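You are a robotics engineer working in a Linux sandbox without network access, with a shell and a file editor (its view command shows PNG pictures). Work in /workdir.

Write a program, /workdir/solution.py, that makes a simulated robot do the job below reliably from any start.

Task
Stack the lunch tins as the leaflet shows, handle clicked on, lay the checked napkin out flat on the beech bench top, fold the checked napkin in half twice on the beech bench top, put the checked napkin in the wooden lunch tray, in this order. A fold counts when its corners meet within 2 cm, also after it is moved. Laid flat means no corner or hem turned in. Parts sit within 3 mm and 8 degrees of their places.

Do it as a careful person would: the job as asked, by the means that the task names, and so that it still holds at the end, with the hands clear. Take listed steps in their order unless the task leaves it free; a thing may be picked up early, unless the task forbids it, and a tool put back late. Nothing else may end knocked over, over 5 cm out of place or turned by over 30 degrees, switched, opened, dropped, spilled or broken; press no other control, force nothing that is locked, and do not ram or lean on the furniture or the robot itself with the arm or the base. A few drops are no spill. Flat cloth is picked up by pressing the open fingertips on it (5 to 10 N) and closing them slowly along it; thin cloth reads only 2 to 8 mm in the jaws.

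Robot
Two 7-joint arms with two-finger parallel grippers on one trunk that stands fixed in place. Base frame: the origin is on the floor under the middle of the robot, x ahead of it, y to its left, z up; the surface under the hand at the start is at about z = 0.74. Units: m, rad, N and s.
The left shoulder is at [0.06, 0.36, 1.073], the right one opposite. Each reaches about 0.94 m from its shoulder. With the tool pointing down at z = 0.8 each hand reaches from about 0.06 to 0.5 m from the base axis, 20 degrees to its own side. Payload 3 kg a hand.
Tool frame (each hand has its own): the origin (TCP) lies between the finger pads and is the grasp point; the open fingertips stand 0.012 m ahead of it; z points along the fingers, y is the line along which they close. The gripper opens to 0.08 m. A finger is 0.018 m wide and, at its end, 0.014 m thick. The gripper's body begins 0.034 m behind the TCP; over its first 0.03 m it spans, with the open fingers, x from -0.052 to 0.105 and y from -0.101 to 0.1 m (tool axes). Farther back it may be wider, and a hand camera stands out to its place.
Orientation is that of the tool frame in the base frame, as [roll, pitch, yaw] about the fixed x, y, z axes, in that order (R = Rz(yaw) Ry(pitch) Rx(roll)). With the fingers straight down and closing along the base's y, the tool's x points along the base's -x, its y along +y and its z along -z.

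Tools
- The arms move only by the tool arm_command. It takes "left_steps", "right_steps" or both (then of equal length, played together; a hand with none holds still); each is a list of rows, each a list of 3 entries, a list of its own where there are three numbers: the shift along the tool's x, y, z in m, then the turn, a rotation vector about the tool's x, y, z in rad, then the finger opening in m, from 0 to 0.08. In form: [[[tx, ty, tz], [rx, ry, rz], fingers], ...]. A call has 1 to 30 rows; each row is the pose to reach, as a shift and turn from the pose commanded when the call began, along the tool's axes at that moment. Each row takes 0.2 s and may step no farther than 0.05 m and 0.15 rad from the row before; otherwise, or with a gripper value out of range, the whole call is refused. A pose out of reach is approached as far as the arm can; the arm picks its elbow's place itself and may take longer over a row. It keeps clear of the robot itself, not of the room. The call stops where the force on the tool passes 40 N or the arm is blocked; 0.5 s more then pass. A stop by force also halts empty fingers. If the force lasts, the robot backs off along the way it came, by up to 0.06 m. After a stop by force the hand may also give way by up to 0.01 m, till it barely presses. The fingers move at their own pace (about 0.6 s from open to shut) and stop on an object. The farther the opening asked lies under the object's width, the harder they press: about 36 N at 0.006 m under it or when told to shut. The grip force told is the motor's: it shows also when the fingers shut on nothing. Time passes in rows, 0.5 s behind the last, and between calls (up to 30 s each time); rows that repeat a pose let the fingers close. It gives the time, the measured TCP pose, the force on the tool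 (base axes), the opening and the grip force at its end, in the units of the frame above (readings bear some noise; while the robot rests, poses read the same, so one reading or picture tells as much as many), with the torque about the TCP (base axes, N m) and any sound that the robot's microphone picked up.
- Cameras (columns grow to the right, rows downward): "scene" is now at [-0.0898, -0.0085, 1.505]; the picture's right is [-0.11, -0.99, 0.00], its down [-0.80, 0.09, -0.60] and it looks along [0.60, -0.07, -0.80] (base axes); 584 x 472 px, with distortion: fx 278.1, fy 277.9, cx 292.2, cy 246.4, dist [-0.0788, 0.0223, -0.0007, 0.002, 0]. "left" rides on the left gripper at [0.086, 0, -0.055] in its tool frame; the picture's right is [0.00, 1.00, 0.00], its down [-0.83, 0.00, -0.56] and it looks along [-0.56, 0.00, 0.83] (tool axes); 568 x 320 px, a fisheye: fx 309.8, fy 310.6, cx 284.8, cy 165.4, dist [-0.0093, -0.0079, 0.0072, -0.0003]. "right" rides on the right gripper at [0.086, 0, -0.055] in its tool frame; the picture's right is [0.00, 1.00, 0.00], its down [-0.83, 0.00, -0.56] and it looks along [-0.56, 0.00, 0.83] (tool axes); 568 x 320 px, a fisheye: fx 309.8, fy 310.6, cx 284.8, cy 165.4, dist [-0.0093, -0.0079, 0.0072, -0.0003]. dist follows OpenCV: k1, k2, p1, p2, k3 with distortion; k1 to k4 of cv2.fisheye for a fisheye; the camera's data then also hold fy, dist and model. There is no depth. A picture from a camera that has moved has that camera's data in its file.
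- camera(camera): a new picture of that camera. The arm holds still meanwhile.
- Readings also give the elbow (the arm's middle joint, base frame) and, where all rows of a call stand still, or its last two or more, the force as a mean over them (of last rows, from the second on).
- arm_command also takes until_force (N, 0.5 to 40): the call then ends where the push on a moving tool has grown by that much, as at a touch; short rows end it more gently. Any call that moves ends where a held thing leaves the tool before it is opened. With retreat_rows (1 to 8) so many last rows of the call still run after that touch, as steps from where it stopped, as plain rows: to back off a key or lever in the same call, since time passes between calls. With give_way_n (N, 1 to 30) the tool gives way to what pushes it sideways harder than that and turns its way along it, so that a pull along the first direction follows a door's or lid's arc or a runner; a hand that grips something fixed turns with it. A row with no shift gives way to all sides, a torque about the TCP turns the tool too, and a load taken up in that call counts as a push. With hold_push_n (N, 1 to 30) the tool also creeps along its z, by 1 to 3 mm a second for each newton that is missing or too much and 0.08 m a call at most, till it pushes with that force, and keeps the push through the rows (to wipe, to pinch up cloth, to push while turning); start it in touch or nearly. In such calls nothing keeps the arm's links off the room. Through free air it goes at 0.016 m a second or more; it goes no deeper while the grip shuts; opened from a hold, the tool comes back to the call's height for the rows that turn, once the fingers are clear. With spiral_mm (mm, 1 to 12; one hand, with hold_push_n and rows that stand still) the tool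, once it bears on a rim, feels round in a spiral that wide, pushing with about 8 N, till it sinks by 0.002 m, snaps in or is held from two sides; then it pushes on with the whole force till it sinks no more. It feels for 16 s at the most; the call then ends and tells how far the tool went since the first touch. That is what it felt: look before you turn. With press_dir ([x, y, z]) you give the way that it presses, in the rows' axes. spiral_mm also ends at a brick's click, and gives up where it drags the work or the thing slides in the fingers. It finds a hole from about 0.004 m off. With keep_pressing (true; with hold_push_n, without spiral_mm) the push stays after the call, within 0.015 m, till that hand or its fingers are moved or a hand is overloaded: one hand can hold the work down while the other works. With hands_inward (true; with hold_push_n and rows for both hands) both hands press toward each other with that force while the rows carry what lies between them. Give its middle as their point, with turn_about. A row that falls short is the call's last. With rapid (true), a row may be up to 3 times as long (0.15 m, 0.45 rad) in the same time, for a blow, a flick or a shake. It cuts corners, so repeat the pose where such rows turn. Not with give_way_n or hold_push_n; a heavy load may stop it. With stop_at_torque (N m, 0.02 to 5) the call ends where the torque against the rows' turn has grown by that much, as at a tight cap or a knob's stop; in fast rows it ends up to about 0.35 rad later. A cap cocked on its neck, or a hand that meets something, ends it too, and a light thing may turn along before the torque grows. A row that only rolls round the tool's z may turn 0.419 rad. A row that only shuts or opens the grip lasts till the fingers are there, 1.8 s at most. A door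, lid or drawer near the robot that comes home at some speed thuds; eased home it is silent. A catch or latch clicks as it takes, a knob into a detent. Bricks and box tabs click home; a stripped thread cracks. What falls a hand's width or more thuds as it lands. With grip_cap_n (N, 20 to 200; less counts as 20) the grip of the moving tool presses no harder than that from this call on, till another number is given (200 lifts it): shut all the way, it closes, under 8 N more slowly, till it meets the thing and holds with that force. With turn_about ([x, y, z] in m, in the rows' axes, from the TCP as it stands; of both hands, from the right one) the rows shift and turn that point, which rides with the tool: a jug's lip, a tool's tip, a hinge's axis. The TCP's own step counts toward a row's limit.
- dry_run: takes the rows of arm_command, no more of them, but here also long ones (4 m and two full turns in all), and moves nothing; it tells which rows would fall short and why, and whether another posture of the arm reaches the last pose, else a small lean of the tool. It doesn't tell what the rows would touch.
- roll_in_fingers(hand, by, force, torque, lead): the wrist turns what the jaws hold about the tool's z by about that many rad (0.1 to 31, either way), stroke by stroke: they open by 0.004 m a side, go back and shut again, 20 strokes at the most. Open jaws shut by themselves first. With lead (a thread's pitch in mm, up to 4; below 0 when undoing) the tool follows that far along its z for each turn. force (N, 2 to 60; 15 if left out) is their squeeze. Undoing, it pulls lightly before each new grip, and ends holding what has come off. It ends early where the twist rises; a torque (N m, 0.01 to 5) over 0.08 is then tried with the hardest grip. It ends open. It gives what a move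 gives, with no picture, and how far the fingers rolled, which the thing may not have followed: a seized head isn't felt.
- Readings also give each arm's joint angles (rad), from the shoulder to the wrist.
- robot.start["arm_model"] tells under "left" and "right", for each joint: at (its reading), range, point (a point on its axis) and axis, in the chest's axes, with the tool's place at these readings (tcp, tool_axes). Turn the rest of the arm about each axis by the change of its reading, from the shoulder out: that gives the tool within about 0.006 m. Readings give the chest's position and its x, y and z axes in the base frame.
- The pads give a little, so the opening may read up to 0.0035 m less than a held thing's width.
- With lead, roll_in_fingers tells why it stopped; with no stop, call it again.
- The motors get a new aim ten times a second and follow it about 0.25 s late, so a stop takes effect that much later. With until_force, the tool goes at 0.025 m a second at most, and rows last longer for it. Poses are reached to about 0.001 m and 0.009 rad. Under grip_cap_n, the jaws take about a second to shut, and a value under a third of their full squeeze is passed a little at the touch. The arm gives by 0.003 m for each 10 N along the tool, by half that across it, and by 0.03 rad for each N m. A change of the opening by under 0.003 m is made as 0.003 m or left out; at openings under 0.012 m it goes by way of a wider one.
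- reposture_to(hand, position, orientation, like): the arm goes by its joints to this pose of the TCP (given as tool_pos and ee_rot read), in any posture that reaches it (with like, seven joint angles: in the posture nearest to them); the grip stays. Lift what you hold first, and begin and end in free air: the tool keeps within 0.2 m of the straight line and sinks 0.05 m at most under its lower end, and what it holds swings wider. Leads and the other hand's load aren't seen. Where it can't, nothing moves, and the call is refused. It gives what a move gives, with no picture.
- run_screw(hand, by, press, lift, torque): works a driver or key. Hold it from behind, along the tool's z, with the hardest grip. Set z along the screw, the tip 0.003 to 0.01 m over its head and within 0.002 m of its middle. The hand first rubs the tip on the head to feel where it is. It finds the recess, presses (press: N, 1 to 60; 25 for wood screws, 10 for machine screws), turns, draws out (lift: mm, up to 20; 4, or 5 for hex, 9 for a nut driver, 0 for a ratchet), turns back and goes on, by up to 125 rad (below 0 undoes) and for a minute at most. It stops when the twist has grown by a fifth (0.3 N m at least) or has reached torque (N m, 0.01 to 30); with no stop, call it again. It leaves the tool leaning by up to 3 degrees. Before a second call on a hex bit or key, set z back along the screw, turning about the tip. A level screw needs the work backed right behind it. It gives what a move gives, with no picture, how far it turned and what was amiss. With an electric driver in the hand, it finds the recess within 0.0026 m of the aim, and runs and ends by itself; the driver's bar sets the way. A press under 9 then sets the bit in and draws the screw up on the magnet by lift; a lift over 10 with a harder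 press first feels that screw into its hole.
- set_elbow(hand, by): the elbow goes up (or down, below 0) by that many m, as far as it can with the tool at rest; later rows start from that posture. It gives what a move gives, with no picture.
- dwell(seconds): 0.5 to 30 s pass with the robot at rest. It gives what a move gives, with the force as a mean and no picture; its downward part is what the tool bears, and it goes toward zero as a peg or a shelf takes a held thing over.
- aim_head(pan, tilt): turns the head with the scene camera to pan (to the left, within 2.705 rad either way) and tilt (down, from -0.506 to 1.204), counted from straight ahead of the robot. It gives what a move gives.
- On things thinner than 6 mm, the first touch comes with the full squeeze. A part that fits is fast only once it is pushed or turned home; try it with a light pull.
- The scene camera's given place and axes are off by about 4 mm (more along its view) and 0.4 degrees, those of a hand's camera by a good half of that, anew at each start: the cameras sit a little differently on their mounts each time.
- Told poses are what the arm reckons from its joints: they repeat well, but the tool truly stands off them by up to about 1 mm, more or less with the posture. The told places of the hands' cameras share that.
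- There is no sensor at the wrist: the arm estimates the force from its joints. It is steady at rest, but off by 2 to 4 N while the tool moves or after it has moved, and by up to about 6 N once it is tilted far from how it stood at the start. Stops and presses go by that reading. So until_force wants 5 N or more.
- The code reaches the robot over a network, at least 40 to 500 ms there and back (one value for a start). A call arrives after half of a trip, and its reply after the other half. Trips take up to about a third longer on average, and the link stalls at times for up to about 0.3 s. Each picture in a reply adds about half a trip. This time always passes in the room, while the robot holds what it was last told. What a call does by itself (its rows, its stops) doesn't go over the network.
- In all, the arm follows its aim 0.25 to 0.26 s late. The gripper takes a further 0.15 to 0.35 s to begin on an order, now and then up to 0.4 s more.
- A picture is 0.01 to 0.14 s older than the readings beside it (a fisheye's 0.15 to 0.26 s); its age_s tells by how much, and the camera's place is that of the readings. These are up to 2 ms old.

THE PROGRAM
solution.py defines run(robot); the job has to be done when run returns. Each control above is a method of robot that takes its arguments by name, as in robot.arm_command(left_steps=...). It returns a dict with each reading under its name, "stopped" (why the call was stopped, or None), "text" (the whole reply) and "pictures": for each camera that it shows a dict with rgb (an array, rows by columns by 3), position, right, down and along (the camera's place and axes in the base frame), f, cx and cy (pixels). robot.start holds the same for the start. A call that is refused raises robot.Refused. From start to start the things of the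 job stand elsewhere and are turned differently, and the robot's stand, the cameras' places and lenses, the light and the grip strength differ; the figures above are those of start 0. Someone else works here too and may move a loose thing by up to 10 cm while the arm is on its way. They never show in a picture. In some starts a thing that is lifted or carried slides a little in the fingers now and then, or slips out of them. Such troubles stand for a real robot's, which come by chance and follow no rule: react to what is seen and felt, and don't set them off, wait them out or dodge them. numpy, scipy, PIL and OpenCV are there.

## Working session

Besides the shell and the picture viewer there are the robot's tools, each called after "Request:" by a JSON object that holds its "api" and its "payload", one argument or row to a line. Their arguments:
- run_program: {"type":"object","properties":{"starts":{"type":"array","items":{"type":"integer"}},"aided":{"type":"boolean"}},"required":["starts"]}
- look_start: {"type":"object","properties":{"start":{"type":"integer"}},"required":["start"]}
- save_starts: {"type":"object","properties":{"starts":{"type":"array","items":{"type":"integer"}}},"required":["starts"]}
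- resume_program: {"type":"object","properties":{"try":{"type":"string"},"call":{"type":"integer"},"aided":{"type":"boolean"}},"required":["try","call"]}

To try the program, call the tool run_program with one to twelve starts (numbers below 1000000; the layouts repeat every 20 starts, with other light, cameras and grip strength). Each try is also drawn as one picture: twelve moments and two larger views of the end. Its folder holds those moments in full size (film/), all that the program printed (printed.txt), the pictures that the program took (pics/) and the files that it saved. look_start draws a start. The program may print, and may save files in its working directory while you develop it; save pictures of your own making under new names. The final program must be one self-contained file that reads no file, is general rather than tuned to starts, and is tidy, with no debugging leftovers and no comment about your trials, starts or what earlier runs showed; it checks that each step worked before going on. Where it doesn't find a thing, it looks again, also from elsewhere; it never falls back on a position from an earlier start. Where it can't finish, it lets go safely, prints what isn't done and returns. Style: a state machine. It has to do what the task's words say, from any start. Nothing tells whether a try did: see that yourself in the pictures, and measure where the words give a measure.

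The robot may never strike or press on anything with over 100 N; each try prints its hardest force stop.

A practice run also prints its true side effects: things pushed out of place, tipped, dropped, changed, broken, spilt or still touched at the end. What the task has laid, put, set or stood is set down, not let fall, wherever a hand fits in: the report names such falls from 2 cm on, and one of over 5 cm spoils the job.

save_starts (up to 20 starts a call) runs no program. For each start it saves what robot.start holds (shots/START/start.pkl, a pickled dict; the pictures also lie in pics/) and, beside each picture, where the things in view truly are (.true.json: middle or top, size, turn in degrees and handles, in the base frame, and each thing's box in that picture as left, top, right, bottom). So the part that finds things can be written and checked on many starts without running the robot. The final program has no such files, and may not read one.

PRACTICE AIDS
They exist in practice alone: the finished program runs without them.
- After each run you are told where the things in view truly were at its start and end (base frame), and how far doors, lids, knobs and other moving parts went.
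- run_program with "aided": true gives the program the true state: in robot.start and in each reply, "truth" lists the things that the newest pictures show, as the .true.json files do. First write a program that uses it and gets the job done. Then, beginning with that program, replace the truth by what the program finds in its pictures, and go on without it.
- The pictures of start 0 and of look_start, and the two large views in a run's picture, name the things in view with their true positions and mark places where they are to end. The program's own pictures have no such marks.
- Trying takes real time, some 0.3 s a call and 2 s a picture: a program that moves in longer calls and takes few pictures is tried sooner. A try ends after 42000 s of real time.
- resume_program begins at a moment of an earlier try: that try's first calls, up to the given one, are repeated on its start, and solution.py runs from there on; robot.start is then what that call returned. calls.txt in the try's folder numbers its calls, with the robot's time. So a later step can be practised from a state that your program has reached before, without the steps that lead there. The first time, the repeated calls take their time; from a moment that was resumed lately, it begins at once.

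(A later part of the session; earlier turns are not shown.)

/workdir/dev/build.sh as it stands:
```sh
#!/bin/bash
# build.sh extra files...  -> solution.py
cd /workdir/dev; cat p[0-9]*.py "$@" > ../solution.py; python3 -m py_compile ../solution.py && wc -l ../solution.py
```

```bash
cd /workdir && cat dev/p6_napkin.py
```

```text
# ---------------------------------------------------------------- handling the napkin

ONE_LAYER = 0.0012
TWO_LAYERS = 0.0028
CLOSE_PITCH = 0.2
CLOSE_SPAN = 0.125


@dataclass(frozen=True)
class Lay:
    """A way to lay down cloth that hangs from both hands; side tells which way across their line they draw it."""
    middle: np.ndarray
    angle: float
    side: int
    span: float
    length: float
    pitch: float = 0.0
    extra: float = 0.05
    floor: float = BENCH_Z

    @property
    def way(self):
        return across(heading(self.angle)) * self.side

    def stations(self):
        """Poses of the hands from where the cloth hangs free to where it lies with its middle in place."""
        end, length = self.middle + self.way * self.length / 2, self.length
        path = (length + self.extra, length + 0.02), (length - 0.02, length - 0.04), (0.035, 0.022), (0.0, 0.0)
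        stations = [pair(end - self.way * back, self.angle, self.span, self.floor + FINGERTIP + 0.007 + up, 0.0, self.pitch)
                    for back, up in path]
        return [{hand: pose.within_reach(hand, most) for hand, pose in poses.items()}
                for poses, most in zip(stations, (0.6, 0.5, 0.15, 0.1))]

    def footprint(self, width):
        return rectangle(self.middle - self.way * (self.extra / 2 - 0.015), self.angle, width, self.length + self.extra + 0.02)


class Napkin:
    """Lays the napkin out, folds it and puts it in the tray."""

    def __init__(self, arms, room):
        self.arms, self.room = arms, room
        board_edge = room.board.rim()[:, 1].min()
        self.site = vec(max(0.565, room.near + 0.24), min(board_edge - 0.25, room.right + 0.52))
        self.last_seen = self.site
        self.rest = Pose(vec(0.45, self.site[1] + 0.45, 1.1), -0.5)
        self.openings = 0
        self.last_lay = None

    # ------------------------------------------------------------ looking

    def glance(self, hand, at, half, cell=0.0012):
        return Cloth(Plan(self.arms.look(hand), at, half, self.room.level(at) + 0.002, cell))

    def look(self, at=None, distance=0.58):
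        """The whole napkin from above; if it is cut off or missing, from other places too."""
        places = [self.last_seen if at is None else at, self.site, self.room.tray.centre, self.site + (-0.15, 0.15),
                  self.site + (0.15, 0.0)]
        cloth = None
        for attempt in range(7):
            place = places.pop(0)
            view = viewpoint(vec(place + (0.07 * distance, 0), BENCH_Z), distance, 0.0, 0.1).within_reach("right")
            self.arms.travel({"right": view, "left": self.rest}, self.room, leeway=0.2)
            cloth = self.glance("right", place, 0.55 * distance, distance / 400)
            if cloth.area and (not cloth.cut.any() or attempt >= 2):
                self.last_seen = cloth.middle
                return cloth
            if cloth.area:
                places.insert(0, cloth.middle + (0.02 * attempt, 0))
            distance = min(distance * 1.25, 0.62)
            if not places:
                break
        raise Trouble("the napkin is not to be seen")

    # ------------------------------------------------------------ taking and laying

    def holds(self, hand, least=ONE_LAYER):
        return self.arms.pose[hand].opening == 0 and least < self.arms.width(hand) < 0.03

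    def pinch(self, grips, layers=1, inward=None):
        """Press the open fingertips on the cloth, shut them and lift; with inward, the inner finger stays put."""
        arms = self.arms
        grips = {hand: grip.at_height(self.room.level(grip.point[:2]) + FINGERTIP + 0.0015 + 0.0012 * layers
                                      + 0.009 * np.hypot(*grip.lean)) for hand, grip in grips.items()}
        arms.travel({hand: grip.shifted(z=0.085) for hand, grip in grips.items()}, self.room)
        arms.follow({hand: [grip.shifted(z=0.03), grip.shifted(z=0.011), grip] for hand, grip in grips.items()}, ease=3)
        rows = {hand: [grip] * 4 + [grip.but(opening=0.0)] for hand, grip in grips.items()}
        if inward is not None:
            rows = {hand: [grip] * 4 + [grip.but(opening=grip.opening * (1 - k)).shifted(*inward * grip.opening * k / 2)
                                        for k in (0.2, 0.4, 0.6, 0.8, 1, 1, 1, 1, 1)] for hand, grip in grips.items()}
        arms.play(rows, hold_push_n=8, grip_cap_n=25)
        if max(arms.width(hand) for hand in grips) > 0.008:
            arms.play({hand: [arms.pose[hand].but(opening=0.0)] * 3 for hand in grips})
        arms.play(arms.rows({hand: [arms.pose[hand].but(opening=0.0).shifted(z=z) for z in (0.015, 0.04)]
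                             for hand in grips}, 0.13))
        return all(self.holds(hand) for hand in grips)

    def hem_grip(self, hand, spot, inward, yaw, layers=1, gather=0.034):
        """A grip across an edge: one finger just outside it on the bench, the other on the cloth."""
        opening = gather + 0.007
        roll = -0.0012 * layers / (opening + 0.009) * across(inward)
        return Pose(vec(spot + inward * (opening / 2 - 0.007), 0), nearest_angle(yaw, -SIDE[hand] * 1.5, 2 * np.pi),
                    opening, roll)

    def corner_grip(self, hand, corner, depth, opening):
        spot = corner.tip + corner.inward * depth
        return Pose(vec(spot, self.room.level(spot) + FINGERTIP), easy_yaw(hand, bearing(corner.inward)), opening)

    def release(self, hands):
        arms = self.arms
        arms.play({hand: [arms.pose[hand].but(opening=0.03)] * 2 for hand in hands})
        arms.follow({hand: [arms.pose[hand].shifted(z=z) for z in (0.03, 0.09)] for hand in hands}, leeway=0.2)

    def put_back(self, hands):
        """Set down what was only just lifted."""
        self.arms.follow({hand: [self.arms.pose[hand].shifted(z=-0.031)] for hand in hands}, ease=3)
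        self.release(hands)

    def let_go(self):
        """After trouble: lower what is still held onto the free bench and open the hands."""
        arms = self.arms
        holding = [hand for hand in HANDS if self.holds(hand)]
        for hand in HANDS:
            if hand not in holding:
                pose = arms.measured(hand).but(opening=0.04)
                aside = pose.at_height(max(pose.point[2], 1.05))
                arms.go(hand, pose, aside, aside.shifted(y=0.12 * SIDE[hand]).within_reach(hand), leeway=1)
        if holding:
            shift = self.site - np.mean([arms.pose[hand].point[:2] for hand in holding], 0)
            high = {hand: arms.pose[hand].at_height(max(arms.pose[hand].point[2], 1.0)) for hand in holding}
            low = {hand: pose.shifted(*shift).but(lean=(0.0, 0.0)) for hand, pose in high.items()}
            arms.follow({hand: [high[hand], low[hand], low[hand].at_height(0.79)] for hand in holding}, leeway=1)
            self.release(holding)
        self.last_seen = self.site

    def plan_lay(self, wish, width, sides, leeway=0.3):
        """The lay nearest to the wished one that suits both arms and leaves the cloth on the free bench."""
        def margin(lay):
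            gap = self.room.floor_gap(lay.footprint(width))
            return gap if gap < -0.02 else min([gap] + [self.room.ease(poses) + 0.01 for poses in lay.stations()])

        changes = product(np.arange(-4, 5) * 0.02, np.arange(-4, 5) * 0.02, np.arange(-2, 3) * leeway / 2, sides)
        changes = sorted(changes, key=lambda c: np.hypot(c[0], c[1]) + 0.15 * abs(c[2]))
        return best((replace(wish, middle=wish.middle + (x, y), angle=wish.angle + twist, side=side)
                     for x, y, twist, side in changes), margin)[0]

    def lay(self, lay, hands=HANDS):
        """Lift the cloth in both hands till it hangs, draw it down onto its place, and open the hands."""
        arms = self.arms
        stations = lay.stations()
        left, right = (arms.pose[hand].point for hand in HANDS)
        middle, span = (left + right) / 2, dist(left, right)
        angle = nearest_angle(bearing(left - right), np.pi / 2, 2 * np.pi)
        goal = (stations[0]["left"].point + stations[0]["right"].point) / 2
        top = max(goal[2], middle[2])
        route = [{hand: arms.pose[hand].at_height(middle[2] + min(0.14, top - middle[2])) for hand in HANDS}]
        for share in (0.25, 0.5, 0.75):
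            z = min(top, route[0]["left"].point[2] + 0.5 * share)
            poses = pair(middle[:2] + (goal - middle)[:2] * share, angle + (lay.angle - angle) * share,
                         span + (lay.span - span) * share, z, 0.0, lay.pitch)
            route.append({hand: pose.within_reach(hand, 0.4) for hand, pose in poses.items()})
        arms.follow({hand: [poses[hand] for poses in route + stations[:1]] for hand in HANDS}, leeway=0.03)
        if not all(self.holds(hand) for hand in HANDS):
            raise Trouble("the napkin slipped")
        arms.follow({hand: [poses[hand] for poses in stations[1:]] for hand in HANDS}, ease=3, leeway=0.03)
        self.release(hands)
        self.last_lay, self.last_seen = lay, lay.middle

    def spread(self, side, span):
        """Lay the napkin out from the two neighbouring corners in the hands."""
        angle = np.pi / 2 + np.clip(-0.1 - self.site[1], 0, 0.2)
        self.lay(self.plan_lay(Lay(self.site, angle, side, span, 0.33, extra=0.06), NAPKIN, [side]))

    # ------------------------------------------------------------ laying it flat

    def hang_out(self, cloth):
        """Lift the napkin by a corner and draw it out along the bench, so that the far corner comes last."""
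        arms, room = self.arms, self.room
        corners = sorted(cloth.corners, key=lambda k: 2 * (k.tip[1] - cloth.middle[1]) - k.grade)
        grips = [self.corner_grip("right", corner, 0.034, 0.07) for corner in corners]
        grips += [Pose(vec(cloth.middle, BENCH_Z + FINGERTIP), yaw, 0.06) for yaw in (0.0, np.pi / 2)]
        grips = [grip for grip in grips if room.ease({"right": grip}) > -0.015
                 and grip.point[0] > room.near + 0.02 and abs(room.tray.gap(grip.point[:2])) > 0.055] or grips[-1:]
        self.openings += 1
        if not self.pinch({"right": grips[max(self.openings - 2, 0) % len(grips)]}, layers=2):
            raise Trouble("the napkin was not caught")
        start, end = vec(max(0.42, room.near + 0.11), self.site[1] + 0.17), self.site + (0.08, -0.33)
        way = unit(end - start)
        path = [Pose(vec(start + way * along, BENCH_Z + up), bearing(-way), 0.0).within_reach("right")
                for along, up in ((0.08, 0.45), (0.0, 0.51), (0.07, 0.41), (0.25, 0.35), (0.46, 0.17), (0.53, 0.13))]
        arms.go("right", arms.pose["right"].shifted(z=0.12), *path, leeway=0.05)
        if not self.holds("right"):
            raise Trouble("the napkin slipped")
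        return start + way * 0.12, way

    def take_far_end(self, near, way):
        """The left hand takes the end of the drawn-out napkin; gives the length between the hands."""
        held = self.arms.pose["right"].point
        for attempt in range(3):
            view = viewpoint(vec(near, BENCH_Z), 0.34, bearing(way), 0.25).within_reach("left")
            self.arms.travel({"left": view}, self.room, leeway=0.1)
            cloth = self.glance("left", near, 0.22)
            if not cloth.area:
                near = near + way * 0.08
                continue
            tip = cloth.outline[np.argmin(cloth.outline @ way)]
            ends = [k for k in cloth.corners if (k.tip - tip) @ way < 0.025 and k.inward @ way > 0.5]
            end = max(ends, key=lambda k: k.grade, default=Corner(tip, way, np.pi / 2, 0))
            grip = self.corner_grip("left", end, 0.03 + 0.006 * attempt, 0.065)
            if self.pinch({"left": grip}):
                return dist(grip.point, held)
            self.release(["left"])
        raise Trouble("the napkin's far end was not caught")

    def take_apex(self, lay):
        """The left hand takes the upper point of the triangle; gives the side to which its hem faces."""
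        near = lay.middle - lay.way * 0.08
        held = self.arms.pose["right"].point[:2]
        for attempt in range(3):
            view = viewpoint(vec(near, BENCH_Z), 0.33, -0.8, 0.15).within_reach("left")
            self.arms.travel({"left": view}, self.room, leeway=0.1)
            corners = self.glance("left", near, 0.2).corners
            if not corners:
                break
            apex = max(corners, key=lambda k: 0.05 * k.grade - k.tip @ lay.way)
            hem = max((heading(bearing(apex.inward) + s * apex.angle / 2) for s in (-1, 1)), key=lambda w: w @ (held - apex.tip))
            side = -np.sign(across(-hem) @ apex.inward)
            inward = across(hem) * side
            grip = self.hem_grip("left", apex.tip + hem * 0.016, inward, bearing(hem))
            if self.pinch({"left": grip}, inward=inward) and (attempt or not self.holds("left", TWO_LAYERS)):
                return side
            self.put_back(["left"])
        raise Trouble("no second corner was caught")

    def open_up(self, cloth):
        """From a heap by way of a triangle to two neighbouring corners."""
        span = min(self.take_far_end(*self.hang_out(cloth)), 0.43)
        lay = self.plan_lay(Lay(self.site - (0.01, 0), np.pi / 2, -1, span, 0.235), span - 0.05, [-1])
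        self.lay(lay, ["left"])
        self.spread(self.take_apex(lay), 0.305)

    def hem_grips(self, left, right):
        hem = unit(right.tip - left.tip)
        side = np.sign(across(hem) @ (left.inward + right.inward))
        inward = across(hem) * side
        grips = {"left": self.hem_grip("left", left.tip + hem * 0.016, inward, bearing(hem)),
                 "right": self.hem_grip("right", right.tip - hem * 0.016, inward, bearing(-hem))}
        return {hand: grip.at_height(BENCH_Z + FINGERTIP) for hand, grip in grips.items()}, inward, side

    def lay_again(self, cloth):
        """Lay the napkin anew from its neatest hem; tells whether one was within reach."""
        def margin(option):
            left, right = (option[0][hand].point[:2] for hand in HANDS)
            return min(self.room.ease(option[0]), left[1] - right[1] + 0.08,
                       self.room.floor_gap(np.array([left, right])) - 0.02)

        for hem in cloth.hems():
            (grips, inward, side), ease = best((self.hem_grips(*ends) for ends in (hem, hem[::-1])), margin, 1)
            if ease > -0.015:
                if self.pinch(grips, inward=inward):
                    self.spread(side, 0.316)
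                else:
                    self.put_back(HANDS)
                return True
        return False

    def flatten(self):
        relays = 0
        for _ in range(9):
            cloth = self.look()
            match, lack = cloth.flatness()
            log('flat?', cloth.area / NAPKIN ** 2, match, lack, len(cloth.hems()))
            if match > 0.5 and lack < 0.009:
                return cloth
            if cloth.area > 0.62 * NAPKIN ** 2 and relays < 4 and self.lay_again(cloth):
                relays += 1
            else:
                relays = 0
                self.open_up(cloth)
        raise Trouble("the napkin does not lie flat")

    # ------------------------------------------------------------ folding

    def fold_once(self, cloth):
        """Pinch a ridge along the middle, lift it so that the halves hang together, and lay them down."""
        quad = cloth.quad()
        middles = (quad + np.roll(quad, 1, 0)) / 2
        lines = [((middles[k] + middles[k - 2]) / 2, nearest_angle(bearing(middles[k] - middles[k - 2]), np.pi / 2),
                  dist(middles[k], middles[k - 2]) - 0.05) for k in (0, 1)]
        lines.sort(key=lambda line: abs(line[1] - np.pi / 2))
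        line, _ = best(lines, lambda line: self.room.ease(pair(*line, BENCH_Z + FINGERTIP)), 0)
        if not self.pinch(pair(*line, 0, 0.045)):
            self.put_back(HANDS)
            raise Trouble("the napkin's middle was not caught")
        self.lay(self.plan_lay(Lay(self.site, np.radians(160), 1, line[2], 0.165), NAPKIN, [1, -1], 0.2))
        self.folded(NAPKIN, NAPKIN / 2)

    def folded(self, length, width):
        """The corners of the folded napkin, the first side being a long one; it has to be neat and of that size."""
        cloth = self.look(distance=0.22 + 0.75 * length)
        quad = cloth.quad()
        if quad is not None:
            if dist(quad[0], quad[1]) < dist(quad[1], quad[2]):
                quad = np.roll(quad, 1, 0)
            excess = np.linalg.norm(quad - np.roll(quad, -1, 0), axis=1) - (length, width, length, width)
            log('folded', excess, cloth.area / (length * width))
            if -0.024 < excess.min() and excess.max() < 0.016 and cloth.area > 0.85 * length * width:
                self.quad = quad
                return quad
        raise Trouble("the fold is not neat")

    def fold_twice(self):
        quad = self.quad
        along = quad[1] + quad[2] - quad[0] - quad[3]
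        angle = nearest_angle(bearing(across(along)), 1.3)
        grips = pair(quad.mean(0), angle, CLOSE_SPAN, 0, 0.06, CLOSE_PITCH)
        self.arms.travel(pair(quad.mean(0), angle, 0.25, 0.92, 0.06, CLOSE_PITCH), self.room)
        if not self.pinch(grips, layers=2):
            self.put_back(HANDS)
            raise Trouble("the napkin's middle was not caught")
        log('  w', [self.arms.width(h) for h in HANDS])
        wish = Lay(self.site + (0, 0.15), np.radians(85), 1, CLOSE_SPAN, 0.165, CLOSE_PITCH)
        self.lay(self.plan_lay(wish, NAPKIN / 2, [1, -1], 0.2))
        self.part_hands()
        self.folded(NAPKIN / 2, NAPKIN / 2)

    def part_hands(self):
        self.arms.follow({hand: [self.arms.pose[hand].shifted(y=0.03 * SIDE[hand], z=0.12)] for hand in HANDS}, leeway=0.2)

    # ------------------------------------------------------------ into the tray

    def tray_lay(self, tray):
        return Lay(tray.centre - across(heading(tray.yaw + np.pi / 2)) * self.last_lay.side * 0.007, tray.yaw + np.pi / 2,
                   self.last_lay.side, CLOSE_SPAN, 0.15, CLOSE_PITCH, 0.015, TRAY_FLOOR + 0.003)

    def tray_place(self):
        """Where beside the folded napkin both hands reach into the tray."""
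        def margin(tray):
            gap = min(self.room.floor_gap(tray.rim(), tray=False) + 0.01, tray.gap(self.quad).min() - 0.01)
            return gap if gap < -0.01 else min([gap] + [self.room.ease(p) + 0.01 for p in self.tray_lay(tray).stations()])

        beside = vec(0.47, self.quad[:, 1].min() - TRAY_HALF - 0.035)
        changes = sorted(product(np.arange(-4, 7) * 0.015, np.arange(-2, 2) * 0.015), key=lambda c: np.hypot(*c))
        return best((Square(beside + change, 0.0, TRAY_HALF) for change in changes), margin)[0]

    def put_in_tray(self):
        way = self.last_lay.way
        for attempt in range(3):
            quad = self.folded(NAPKIN / 2, NAPKIN / 2)
            a, b = quad[np.argsort(quad @ way)[2:]]
            angle = nearest_angle(bearing(a - b), np.pi / 2)
            inward = -across(heading(angle)) * self.last_lay.side
            gather = GATHER + 0.005 * attempt
            grips = {hand: self.hem_grip(hand, pose.point[:2], inward, pose.yaw, 2, gather).pitched(CLOSE_PITCH)
                     for hand, pose in pair((a + b) / 2, angle, CLOSE_SPAN, 0).items()}
            self.arms.travel(pair((a + b) / 2, angle, 0.25, 0.92, 0.05, CLOSE_PITCH), self.room)
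            self.pinch(grips, 2, inward)
            log('  w', [self.arms.width(h) for h in HANDS])
            if all(self.holds(hand, TWO_LAYERS) for hand in HANDS):
                break
            self.put_back(HANDS)
            self.part_hands()
        else:
            raise Trouble("not all layers were caught")
        self.lay(self.tray_lay(self.room.tray))
        self.part_hands()
        if self.room.tray.gap(self.folded(NAPKIN / 2, NAPKIN / 2)).max() > 0:
            raise Trouble("the napkin is not inside the tray")
```

```bash
cd /workdir && dev/build.sh dbg.py x_nap.py; python -m pyflakes solution.py 2>/dev/null | head; python -c "import ast;ast.parse(open('solution.py').read())"
```

```text
980 ../solution.py
```

Request:
{"api": "run_program", "payload": {
  "starts": [0,1,2,3,5,6,7,8],
  "aided": true
}}

```text
start 0: the program crashed; ended at 89 s after 41 calls; force stops 1, the hardest at 54 N; side effects: lunch napkin is still touched; picture: runs/021_start0/film.png
truly, at the start (base frame, m): green lunch carrier middle [0.414, 0.235, 0.831], turned -83.0 degrees; yellow enamel tin middle [0.37, 0.395, 0.774], turned -83.0 degrees; red enamel tin middle [0.499, 0.41, 0.774], turned -83.0 degrees; white enamel lid middle [0.543, 0.25, 0.767], turned -83.0 degrees; wooden carrier handle middle [0.596, 0.414, 0.76], turned -83.0 degrees; checked napkin middle [0.49, -0.081, 0.77], its own corners [[0.524, -0.099, 0.741], [0.477, -0.206, 0.741], [0.551, -0.085, 0.786], [0.416, 0.056, 0.768]], 20% lying open; beech bench top top [0.63, -0.08, 0.74], turned -90.0 degrees; lunch tray top [0.397, -0.402, 0.745], turned -100.0 degrees; brown prep board middle [0.474, 0.325, 0.746], turned -83.0 degrees; lunch tins leaflet middle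 [0.859, 0.248, 0.873], turned -88.0 degrees; oblong dish middle [0.66, -0.51, 0.75], turned -90.0 degrees; olive soap middle [0.74, -0.51, 0.754], turned -90.0 degrees; wooden lunch tray middle [0.397, -0.402, 0.755], turned -100.0 degrees
truly, at the end (base frame, m): green lunch carrier middle [0.414, 0.235, 0.831], turned -83.0 degrees; yellow enamel tin middle [0.37, 0.395, 0.774], turned -83.0 degrees; checked napkin middle [0.641, -0.439, 0.921], its own corners [[0.692, -0.471, 0.745], [0.654, -0.499, 0.819], [0.638, -0.484, 1.036], [0.593, -0.399, 0.834]], 10% lying open; beech bench top top [0.63, -0.08, 0.74], turned -90.0 degrees; lunch tray top [0.42, -0.549, 0.745], turned -90.0 degrees; oblong dish middle [0.66, -0.51, 0.75], turned -90.0 degrees; olive soap middle [0.74, -0.51, 0.754], turned -90.0 degrees; wooden lunch tray middle [0.42, -0.549, 0.755], turned -90.0 degrees
Traceback (most recent call last):
  File "solution.py", line 973, in run1
    c=N.flatten(); log('FLAT'); N.fold_once(c); log('FOLD1'); N.fold_twice(); log('FOLD2')
  File "solution.py", line 825, in flatten
    self.open_up(cloth)
    ~~~~~~~~~~~~^^^^^^^
  File "solution.py", line 783, in open_up
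    span = min(self.take_far_end(*self.hang_out(cloth)), 0.43)
               ~~~~~~~~~~~~~~~~~^^^^^^^^^^^^^^^^^^^^^^^
  File "solution.py", line 756, in take_far_end
    if self.pinch({"left": grip}):
       ~~~~~~~~~~^^^^^^^^^^^^^^^^
  File "solution.py", line 631, in pinch
    arms.travel({hand: grip.shifted(z=0.085) for hand, grip in grips.items()}, self.room)
    ~~~~~~~~~~~^^^^^^^^^^^^^^^^^^^^^^^^^^^^^^^^^^^^^^^^^^^^^^^^^^^^^^^^^^^^^^^^^^^^^^^^^^
  File "solution.py", line 317, in travel
    self.follow(routes, **options)
    ~~~~~~~~~~~^^^^^^^^^^^^^^^^^^^
  File "solution.py", line 295, in follow
    raise Trouble(f"the {hand} hand fell short")
<run_path>.Trouble: the left hand fell short

During handling of the above exception, another exception occurred:

Traceback (most recent call last):
  File "solution.py", line 964, in run
    try: run1(robot)
         ~~~~^^^^^^^
  File "solution.py", line 978, in run1
    log('TROUBLE',str(e)[:100]); N.let_go()
                                 ~~~~~~~~^^
  File "solution.py", line 678, in let_go
    arms.follow({hand: [high[hand], low[hand], low[hand].at_height(0.79)] for hand in holding}, leeway=1)
    ~~~~~~~~~~~^^^^^^^^^^^^^^^^^^^^^^^^^^^^^^^^^^^^^^^^^^^^^^^^^^^^^^^^^^^^^^^^^^^^^^^^^^^^^^^^^^^^^^^^^^
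  File "solution.py", line 289, in follow
    raise Trouble(stopped)
<run_path>.Trouble: stopped in row 7 (left hand): the force on the tool passed its limit at 54 N (the readings are from after the stop) (hand on the other arm); the commanded pose is now the measured one

start 1: the program ran to its end; ended at 301 s after 121 calls; force stops 0; side effects: none; picture: runs/021_start1/film.png
truly, at the start (base frame, m): green lunch carrier middle [0.41, 0.26, 0.831], turned -91.0 degrees; yellow enamel tin middle [0.387, 0.424, 0.774], turned -91.0 degrees; red enamel tin middle [0.517, 0.422, 0.774], turned -91.0 degrees; white enamel lid middle [0.54, 0.258, 0.767], turned -91.0 degrees; wooden carrier handle middle [0.614, 0.414, 0.76], turned -91.0 degrees; checked napkin middle [0.54, -0.031, 0.77], its own corners [[0.574, -0.049, 0.741], [0.527, -0.156, 0.741], [0.601, -0.035, 0.786], [0.466, 0.106, 0.768]], 20% lying open; beech bench top top [0.68, -0.03, 0.74], turned -90.0 degrees; lunch tray top [0.461, -0.307, 0.745], turned -91.0 degrees; wooden lunch tray middle [0.461, -0.307, 0.755], turned -91.0 degrees; brown prep board middle [0.481, 0.341, 0.746], turned -91.0 degrees; oblong dish middle [0.71, -0.46, 0.75], turned -90.0 degrees
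truly, at the end (base frame, m): green lunch carrier middle [0.41, 0.26, 0.831], turned -91.0 degrees; yellow enamel tin middle [0.387, 0.424, 0.774], turned -91.0 degrees; red enamel tin middle [0.517, 0.422, 0.774], turned -91.0 degrees; white enamel lid middle [0.54, 0.258, 0.767], turned -91.0 degrees; wooden carrier handle middle [0.614, 0.414, 0.76], turned -91.0 degrees; checked napkin middle [0.56, -0.113, 0.741], its own corners [[0.737, -0.286, 0.742], [0.722, 0.058, 0.756], [0.386, 0.056, 0.753], [0.393, -0.279, 0.741]], 96% lying open; beech bench top top [0.68, -0.03, 0.74], turned -90.0 degrees; lunch tray top [0.471, -0.499, 0.745], turned -90.0 degrees; wooden lunch tray middle [0.471, -0.499, 0.755], turned -90.0 degrees; brown prep board middle [0.481, 0.341, 0.746], turned -91.0 degrees
time limit

start 2: the program crashed; ended at 114 s after 47 calls; force stops 1, the hardest at 66 N; side effects: lunch napkin is still touched; picture: runs/021_start2/film.png
truly, at the start (base frame, m): green lunch carrier middle [0.475, 0.181, 0.831], turned -91.0 degrees; yellow enamel tin middle [0.452, 0.345, 0.774], turned -91.0 degrees; red enamel tin middle [0.582, 0.343, 0.774], turned -91.0 degrees; white enamel lid middle [0.605, 0.179, 0.767], turned -91.0 degrees; wooden carrier handle middle [0.705, 0.379, 0.76], turned -100.0 degrees; checked napkin middle [0.599, -0.127, 0.767], its own corners [[0.626, -0.131, 0.741], [0.565, -0.235, 0.741], [0.661, -0.127, 0.769], [0.559, 0.03, 0.774]], 19% lying open; beech bench top top [0.73, -0.13, 0.74], turned -90.0 degrees; lunch tray top [0.516, -0.381, 0.745], turned -73.0 degrees; wooden lunch tray middle [0.516, -0.381, 0.755], turned -73.0 degrees; brown prep board middle [0.546, 0.262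, 0.746], turned -91.0 degrees; lunch tins leaflet middle [0.883, 0.221, 0.873], turned -104.0 degrees
truly, at the end (base frame, m): green lunch carrier middle [0.475, 0.181, 0.831], turned -91.0 degrees; yellow enamel tin middle [0.452, 0.345, 0.774], turned -91.0 degrees; red enamel tin middle [0.582, 0.343, 0.774], turned -91.0 degrees; white enamel lid middle [0.605, 0.179, 0.767], turned -91.0 degrees; wooden carrier handle middle [0.705, 0.379, 0.76], turned -100.0 degrees; checked napkin middle [0.582, -0.299, 0.891], its own corners [[0.608, -0.336, 0.998], [0.57, -0.264, 0.768], [0.625, -0.342, 0.99], [0.618, -0.358, 0.756]], 9% lying open; beech bench top top [0.73, -0.13, 0.74], turned -90.0 degrees; lunch tray top [0.52, -0.599, 0.745], turned -90.0 degrees; oblong dish middle [0.76, -0.56, 0.75], turned -90.0 degrees; wooden lunch tray middle [0.52, -0.599, 0.755], turned -90.0 degrees; olive soap middle [0.84, -0.56, 0.754], turned -90.0 degrees
Traceback (most recent call last):
  File "solution.py", line 973, in run1
    c=N.flatten(); log('FLAT'); N.fold_once(c); log('FOLD1'); N.fold_twice(); log('FOLD2')
  File "solution.py", line 825, in flatten
    self.open_up(cloth)
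    ~~~~~~~~~~~~^^^^^^^
  File "solution.py", line 783, in open_up
    span = min(self.take_far_end(*self.hang_out(cloth)), 0.43)
               ~~~~~~~~~~~~~~~~~^^^^^^^^^^^^^^^^^^^^^^^
  File "solution.py", line 756, in take_far_end
    if self.pinch({"left": grip}):
       ~~~~~~~~~~^^^^^^^^^^^^^^^^
  File "solution.py", line 632, in pinch
    arms.follow({hand: [grip.shifted(z=0.03), grip.shifted(z=0.011), grip] for hand, grip in grips.items()}, ease=3)
    ~~~~~~~~~~~^^^^^^^^^^^^^^^^^^^^^^^^^^^^^^^^^^^^^^^^^^^^^^^^^^^^^^^^^^^^^^^^^^^^^^^^^^^^^^^^^^^^^^^^^^^^^^^^^^^^^
  File "solution.py", line 295, in follow
    raise Trouble(f"the {hand} hand fell short")
<run_path>.Trouble: the left hand fell short

During handling of the above exception, another exception occurred:

Traceback (most recent call last):
  File "solution.py", line 964, in run
    try: run1(robot)
         ~~~~^^^^^^^
  File "solution.py", line 978, in run1
    log('TROUBLE',str(e)[:100]); N.let_go()
                                 ~~~~~~~~^^
  File "solution.py", line 678, in let_go
    arms.follow({hand: [high[hand], low[hand], low[hand].at_height(0.79)] for hand in holding}, leeway=1)
    ~~~~~~~~~~~^^^^^^^^^^^^^^^^^^^^^^^^^^^^^^^^^^^^^^^^^^^^^^^^^^^^^^^^^^^^^^^^^^^^^^^^^^^^^^^^^^^^^^^^^^
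  File "solution.py", line 289, in follow
    raise Trouble(stopped)
<run_path>.Trouble: stopped in row 10 (left hand): the force on the tool passed its limit at 66 N (the readings are from after the stop) (hand on the other arm); the commanded pose is now the measured one

start 3: the program ran to its end; ended at 300 s after 105 calls; force stops 0; side effects: lunch napkin is still touched; picture: runs/021_start3/film.png
truly, at the start (base frame, m): green lunch carrier middle [0.406, 0.277, 0.831], turned -100.0 degrees; yellow enamel tin middle [0.41, 0.442, 0.774], turned -100.0 degrees; red enamel tin middle [0.538, 0.42, 0.774], turned -100.0 degrees; white enamel lid middle [0.534, 0.254, 0.767], turned -100.0 degrees; wooden carrier handle middle [0.632, 0.397, 0.76], turned -100.0 degrees; checked napkin middle [0.54, -0.031, 0.77], its own corners [[0.574, -0.049, 0.741], [0.527, -0.156, 0.741], [0.601, -0.035, 0.786], [0.466, 0.106, 0.768]], 20% lying open; beech bench top top [0.68, -0.03, 0.74], turned -90.0 degrees; lunch tray top [0.459, -0.394, 0.745], turned -98.0 degrees; brown prep board middle [0.489, 0.345, 0.746], turned -100.0 degrees; wooden lunch tray middle [0.459, -0.394, 0.755], turned -98.0 degrees; oblong dish middle [0.71, -0.46, 0.75], turned -90.0 degrees; olive soap middle [0.79, -0.46, 0.754], turned -90.0 degrees; lunch tins leaflet middle [0.916, 0.236, 0.873], turned -101.0 degrees
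truly, at the end (base frame, m): green lunch carrier middle [0.406, 0.277, 0.831], turned -100.0 degrees; yellow enamel tin middle [0.41, 0.442, 0.774], turned -100.0 degrees; red enamel tin middle [0.538, 0.42, 0.774], turned -100.0 degrees; white enamel lid middle [0.534, 0.254, 0.767], turned -100.0 degrees; wooden carrier handle middle [0.632, 0.397, 0.76], turned -100.0 degrees; checked napkin middle [0.57, -0.277, 0.772], its own corners [[0.643, -0.433, 0.857], [0.542, -0.283, 0.741], [0.484, -0.057, 0.741], [0.542, -0.269, 0.74]], 30% lying open; beech bench top top [0.68, -0.03, 0.74], turned -90.0 degrees; lunch tray top [0.47, -0.499, 0.745], turned -90.0 degrees; oblong dish middle [0.71, -0.46, 0.75], turned -90.0 degrees; olive soap middle [0.79, -0.46, 0.754], turned -90.0 degrees; wooden lunch tray middle [0.47, -0.499, 0.755], turned -90.0 degrees; brown prep board middle [0.489, 0.345, 0.746], turned -100.0 degrees
time limit

start 5: the program crashed; ended at 253 s after 102 calls; force stops 1, the hardest at 58 N; side effects: lunch napkin is still touched; picture: runs/021_start5/film.png
truly, at the start (base frame, m): green lunch carrier middle [0.426, 0.211, 0.831], turned -89.0 degrees; yellow enamel tin middle [0.399, 0.375, 0.774], turned -89.0 degrees; red enamel tin middle [0.529, 0.377, 0.774], turned -89.0 degrees; white enamel lid middle [0.556, 0.213, 0.767], turned -89.0 degrees; wooden carrier handle middle [0.647, 0.412, 0.76], turned -82.0 degrees; checked napkin middle [0.54, -0.081, 0.77], its own corners [[0.574, -0.099, 0.741], [0.527, -0.206, 0.741], [0.601, -0.085, 0.786], [0.466, 0.056, 0.768]], 20% lying open; beech bench top top [0.68, -0.08, 0.74], turned -90.0 degrees; lunch tray top [0.482, -0.365, 0.745],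 turned -80.0 degrees; wooden lunch tray middle [0.482, -0.365, 0.755], turned -80.0 degrees; brown prep board middle [0.495, 0.294, 0.746], turned -89.0 degrees
truly, at the end (base frame, m): green lunch carrier middle [0.426, 0.211, 0.831], turned -89.0 degrees; yellow enamel tin middle [0.399, 0.375, 0.774], turned -89.0 degrees; wooden carrier handle middle [0.647, 0.412, 0.76], turned -82.0 degrees; checked napkin middle [0.634, -0.438, 0.915], its own corners [[0.601, -0.397, 0.897], [0.669, -0.412, 0.804], [0.69, -0.483, 0.768], [0.68, -0.415, 0.805]], 10% lying open; beech bench top top [0.68, -0.08, 0.74], turned -90.0 degrees; lunch tray top [0.471, -0.548, 0.745], turned -90.0 degrees; oblong dish middle [0.71, -0.51, 0.75], turned -90.0 degrees; olive soap middle [0.79, -0.51, 0.754], turned -90.0 degrees; wooden lunch tray middle [0.471, -0.548, 0.755], turned -90.0 degrees
Traceback (most recent call last):
  File "solution.py", line 973, in run1
    c=N.flatten(); log('FLAT'); N.fold_once(c); log('FOLD1'); N.fold_twice(); log('FOLD2')
  File "solution.py", line 825, in flatten
    self.open_up(cloth)
    ~~~~~~~~~~~~^^^^^^^
  File "solution.py", line 783, in open_up
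    span = min(self.take_far_end(*self.hang_out(cloth)), 0.43)
               ~~~~~~~~~~~~~~~~~^^^^^^^^^^^^^^^^^^^^^^^
  File "solution.py", line 756, in take_far_end
    if self.pinch({"left": grip}):
       ~~~~~~~~~~^^^^^^^^^^^^^^^^
  File "solution.py", line 631, in pinch
    arms.travel({hand: grip.shifted(z=0.085) for hand, grip in grips.items()}, self.room)
    ~~~~~~~~~~~^^^^^^^^^^^^^^^^^^^^^^^^^^^^^^^^^^^^^^^^^^^^^^^^^^^^^^^^^^^^^^^^^^^^^^^^^^
  File "solution.py", line 317, in travel
    self.follow(routes, **options)
    ~~~~~~~~~~~^^^^^^^^^^^^^^^^^^^
  File "solution.py", line 295, in follow
    raise Trouble(f"the {hand} hand fell short")
<run_path>.Trouble: the left hand fell short

During handling of the above exception, another exception occurred:

Traceback (most recent call last):
  File "solution.py", line 964, in run
    try: run1(robot)
         ~~~~^^^^^^^
  File "solution.py", line 978, in run1
    log('TROUBLE',str(e)[:100]); N.let_go()
                                 ~~~~~~~~^^
  File "solution.py", line 678, in let_go
    arms.follow({hand: [high[hand], low[hand], low[hand].at_height(0.79)] for hand in holding}, leeway=1)
    ~~~~~~~~~~~^^^^^^^^^^^^^^^^^^^^^^^^^^^^^^^^^^^^^^^^^^^^^^^^^^^^^^^^^^^^^^^^^^^^^^^^^^^^^^^^^^^^^^^^^^
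  File "solution.py", line 289, in follow
    raise Trouble(stopped)
<run_path>.Trouble: stopped in row 7 (left hand): the force on the tool passed its limit at 58 N (the readings are from after the stop) (hand on the other arm); the commanded pose is now the measured one

start 6: the program ran to its end; ended at 301 s after 116 calls; force stops 1, the hardest at 86 N; side effects: lunch napkin is still touched; picture: runs/021_start6/film.png
truly, at the start (base frame, m): green lunch carrier middle [0.408, 0.322, 0.831], turned -96.0 degrees; yellow enamel tin middle [0.402, 0.488, 0.774], turned -96.0 degrees; red enamel tin middle [0.531, 0.474, 0.774], turned -96.0 degrees; white enamel lid middle [0.538, 0.308, 0.767], turned -96.0 degrees; wooden carrier handle middle [0.627, 0.456, 0.76], turned -96.0 degrees; checked napkin middle [0.54, 0.019, 0.77], its own corners [[0.574, 0.001, 0.741], [0.527, -0.106, 0.741], [0.601, 0.015, 0.786], [0.466, 0.156, 0.768]], 20% lying open; beech bench top top [0.68, 0.02, 0.74], turned -90.0 degrees; lunch tray top [0.46, -0.256, 0.745], turned -106.0 degrees; wooden lunch tray middle [0.46, -0.256, 0.755], turned -106.0 degrees; brown prep board middle [0.487, 0.396, 0.746], turned -96.0 degrees
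truly, at the end (base frame, m): green lunch carrier middle [0.408, 0.322, 0.831], turned -96.0 degrees; yellow enamel tin middle [0.402, 0.488, 0.774], turned -96.0 degrees; red enamel tin middle [0.531, 0.474, 0.774], turned -96.0 degrees; white enamel lid middle [0.538, 0.308, 0.767], turned -96.0 degrees; wooden carrier handle middle [0.627, 0.456, 0.76], turned -96.0 degrees; checked napkin middle [0.387, -0.095, 0.947], its own corners [[0.391, -0.13, 0.8], [0.388, 0.108, 1.004], [0.392, -0.054, 0.791], [0.39, -0.194, 0.986]], 16% lying open; beech bench top top [0.68, 0.02, 0.74], turned -90.0 degrees; lunch tray top [0.47, -0.448, 0.745], turned -90.0 degrees; wooden lunch tray middle [0.47, -0.448, 0.755], turned -90.0 degrees; brown prep board middle [0.487, 0.396, 0.746], turned -96.0 degrees
time limit

start 7: the program crashed; ended at 104 s after 44 calls; force stops 1, the hardest at 64 N; side effects: lunch napkin is still touched; picture: runs/021_start7/film.png
truly, at the start (base frame, m): green lunch carrier middle [0.422, 0.166, 0.831], turned -94.0 degrees; yellow enamel tin middle [0.407, 0.331, 0.774], turned -94.0 degrees; red enamel tin middle [0.537, 0.323, 0.774], turned -94.0 degrees; white enamel lid middle [0.551, 0.158, 0.767], turned -94.0 degrees; wooden carrier handle middle [0.648, 0.299, 0.76], turned -94.0 degrees; checked napkin middle [0.54, -0.131, 0.77], its own corners [[0.574, -0.149, 0.741], [0.527, -0.256, 0.741], [0.601, -0.135, 0.786], [0.466, 0.006, 0.768]], 20% lying open; beech bench top top [0.68, -0.13, 0.74], turned -90.0 degrees; lunch tray top [0.44, -0.491, 0.745], turned -82.0 degrees; brown prep board middle [0.497, 0.243, 0.746], turned -94.0 degrees; lunch tins leaflet middle [0.949, 0.153, 0.873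], turned -92.0 degrees; wooden lunch tray middle [0.44, -0.491, 0.755], turned -82.0 degrees; oblong dish middle [0.71, -0.56, 0.75], turned -90.0 degrees
truly, at the end (base frame, m): green lunch carrier middle [0.422, 0.166, 0.831], turned -94.0 degrees; yellow enamel tin middle [0.407, 0.331, 0.774], turned -94.0 degrees; red enamel tin middle [0.537, 0.323, 0.774], turned -94.0 degrees; white enamel lid middle [0.551, 0.158, 0.767], turned -94.0 degrees; wooden carrier handle middle [0.648, 0.299, 0.76], turned -94.0 degrees; checked napkin middle [0.601, -0.334, 0.898], its own corners [[0.609, -0.348, 0.973], [0.619, -0.401, 0.964], [0.631, -0.241, 0.744], [0.66, -0.349, 0.789]], 10% lying open; beech bench top top [0.68, -0.13, 0.74], turned -90.0 degrees; lunch tray top [0.47, -0.599, 0.745], turned -90.0 degrees; oblong dish middle [0.71, -0.56, 0.75], turned -90.0 degrees; olive soap middle [0.79, -0.56, 0.754], turned -90.0 degrees; wooden lunch tray middle [0.47, -0.599, 0.755], turned -90.0 degrees
Traceback (most recent call last):
  File "solution.py", line 973, in run1
    c=N.flatten(); log('FLAT'); N.fold_once(c); log('FOLD1'); N.fold_twice(); log('FOLD2')
  File "solution.py", line 825, in flatten
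    self.open_up(cloth)
    ~~~~~~~~~~~~^^^^^^^
  File "solution.py", line 783, in open_up
    span = min(self.take_far_end(*self.hang_out(cloth)), 0.43)
               ~~~~~~~~~~~~~~~~~^^^^^^^^^^^^^^^^^^^^^^^
  File "solution.py", line 756, in take_far_end
    if self.pinch({"left": grip}):
       ~~~~~~~~~~^^^^^^^^^^^^^^^^
  File "solution.py", line 632, in pinch
    arms.follow({hand: [grip.shifted(z=0.03), grip.shifted(z=0.011), grip] for hand, grip in grips.items()}, ease=3)
    ~~~~~~~~~~~^^^^^^^^^^^^^^^^^^^^^^^^^^^^^^^^^^^^^^^^^^^^^^^^^^^^^^^^^^^^^^^^^^^^^^^^^^^^^^^^^^^^^^^^^^^^^^^^^^^^^
  File "solution.py", line 295, in follow
    raise Trouble(f"the {hand} hand fell short")
<run_path>.Trouble: the left hand fell short

During handling of the above exception, another exception occurred:

Traceback (most recent call last):
  File "solution.py", line 964, in run
    try: run1(robot)
         ~~~~^^^^^^^
  File "solution.py", line 978, in run1
    log('TROUBLE',str(e)[:100]); N.let_go()
                                 ~~~~~~~~^^
  File "solution.py", line 678, in let_go
    arms.follow({hand: [high[hand], low[hand], low[hand].at_height(0.79)] for hand in holding}, leeway=1)
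    ~~~~~~~~~~~^^^^^^^^^^^^^^^^^^^^^^^^^^^^^^^^^^^^^^^^^^^^^^^^^^^^^^^^^^^^^^^^^^^^^^^^^^^^^^^^^^^^^^^^^^
  File "solution.py", line 289, in follow
    raise Trouble(stopped)
<run_path>.Trouble: stopped in row 8 (left hand): the force on the tool passed its limit at 64 N (the readings are from after the stop) (hand on the other arm); the commanded pose is now the measured one

start 8: the program ran to its end; ended at 301 s after 108 calls; force stops 0; side effects: lunch napkin is still touched; picture: runs/021_start8/film.png
truly, at the start (base frame, m): green lunch carrier middle [0.478, 0.193, 0.831], turned -96.0 degrees; yellow enamel tin middle [0.47, 0.358, 0.774], turned -96.0 degrees; red enamel tin middle [0.599, 0.345, 0.774], turned -96.0 degrees; white enamel lid middle [0.608, 0.18, 0.767], turned -96.0 degrees; wooden carrier handle middle [0.695, 0.328, 0.76], turned -96.0 degrees; checked napkin middle [0.59, -0.131, 0.77], its own corners [[0.624, -0.149, 0.741], [0.577, -0.256, 0.741], [0.651, -0.135, 0.786], [0.516, 0.006, 0.768]], 20% lying open; beech bench top top [0.73, -0.13, 0.74], turned -90.0 degrees; lunch tray top [0.497, -0.469, 0.745], turned -92.0 degrees; brown prep board middle [0.556, 0.267, 0.746], turned -96.0 degrees; wooden lunch tray middle [0.497, -0.469, 0.755], turned -92.0 degrees; oblong dish middle [0.76, -0.56, 0.75], turned -90.0 degrees
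truly, at the end (base frame, m): green lunch carrier middle [0.478, 0.193, 0.831], turned -96.0 degrees; yellow enamel tin middle [0.47, 0.358, 0.774], turned -96.0 degrees; red enamel tin middle [0.599, 0.345, 0.774], turned -96.0 degrees; white enamel lid middle [0.608, 0.18, 0.767], turned -96.0 degrees; wooden carrier handle middle [0.695, 0.328, 0.76], turned -96.0 degrees; checked napkin middle [0.546, -0.226, 0.748], its own corners [[0.401, -0.419, 0.745], [0.392, -0.128, 0.791], [0.712, -0.046, 0.741], [0.633, -0.321, 0.764]], 73% lying open; beech bench top top [0.73, -0.13, 0.74], turned -90.0 degrees; lunch tray top [0.52, -0.6, 0.745], turned -90.0 degrees; lunch tins leaflet middle [0.958, 0.166, 0.873], turned -90.0 degrees; brown prep board middle [0.556, 0.267, 0.746], turned -96.0 degrees; wooden urn handle middle [0.5, -0.132, 0.357], turned -90.0 degrees; wooden urn handle middle [0.5, -0.207, 0.357], turned -90.0 degrees
time limit
```

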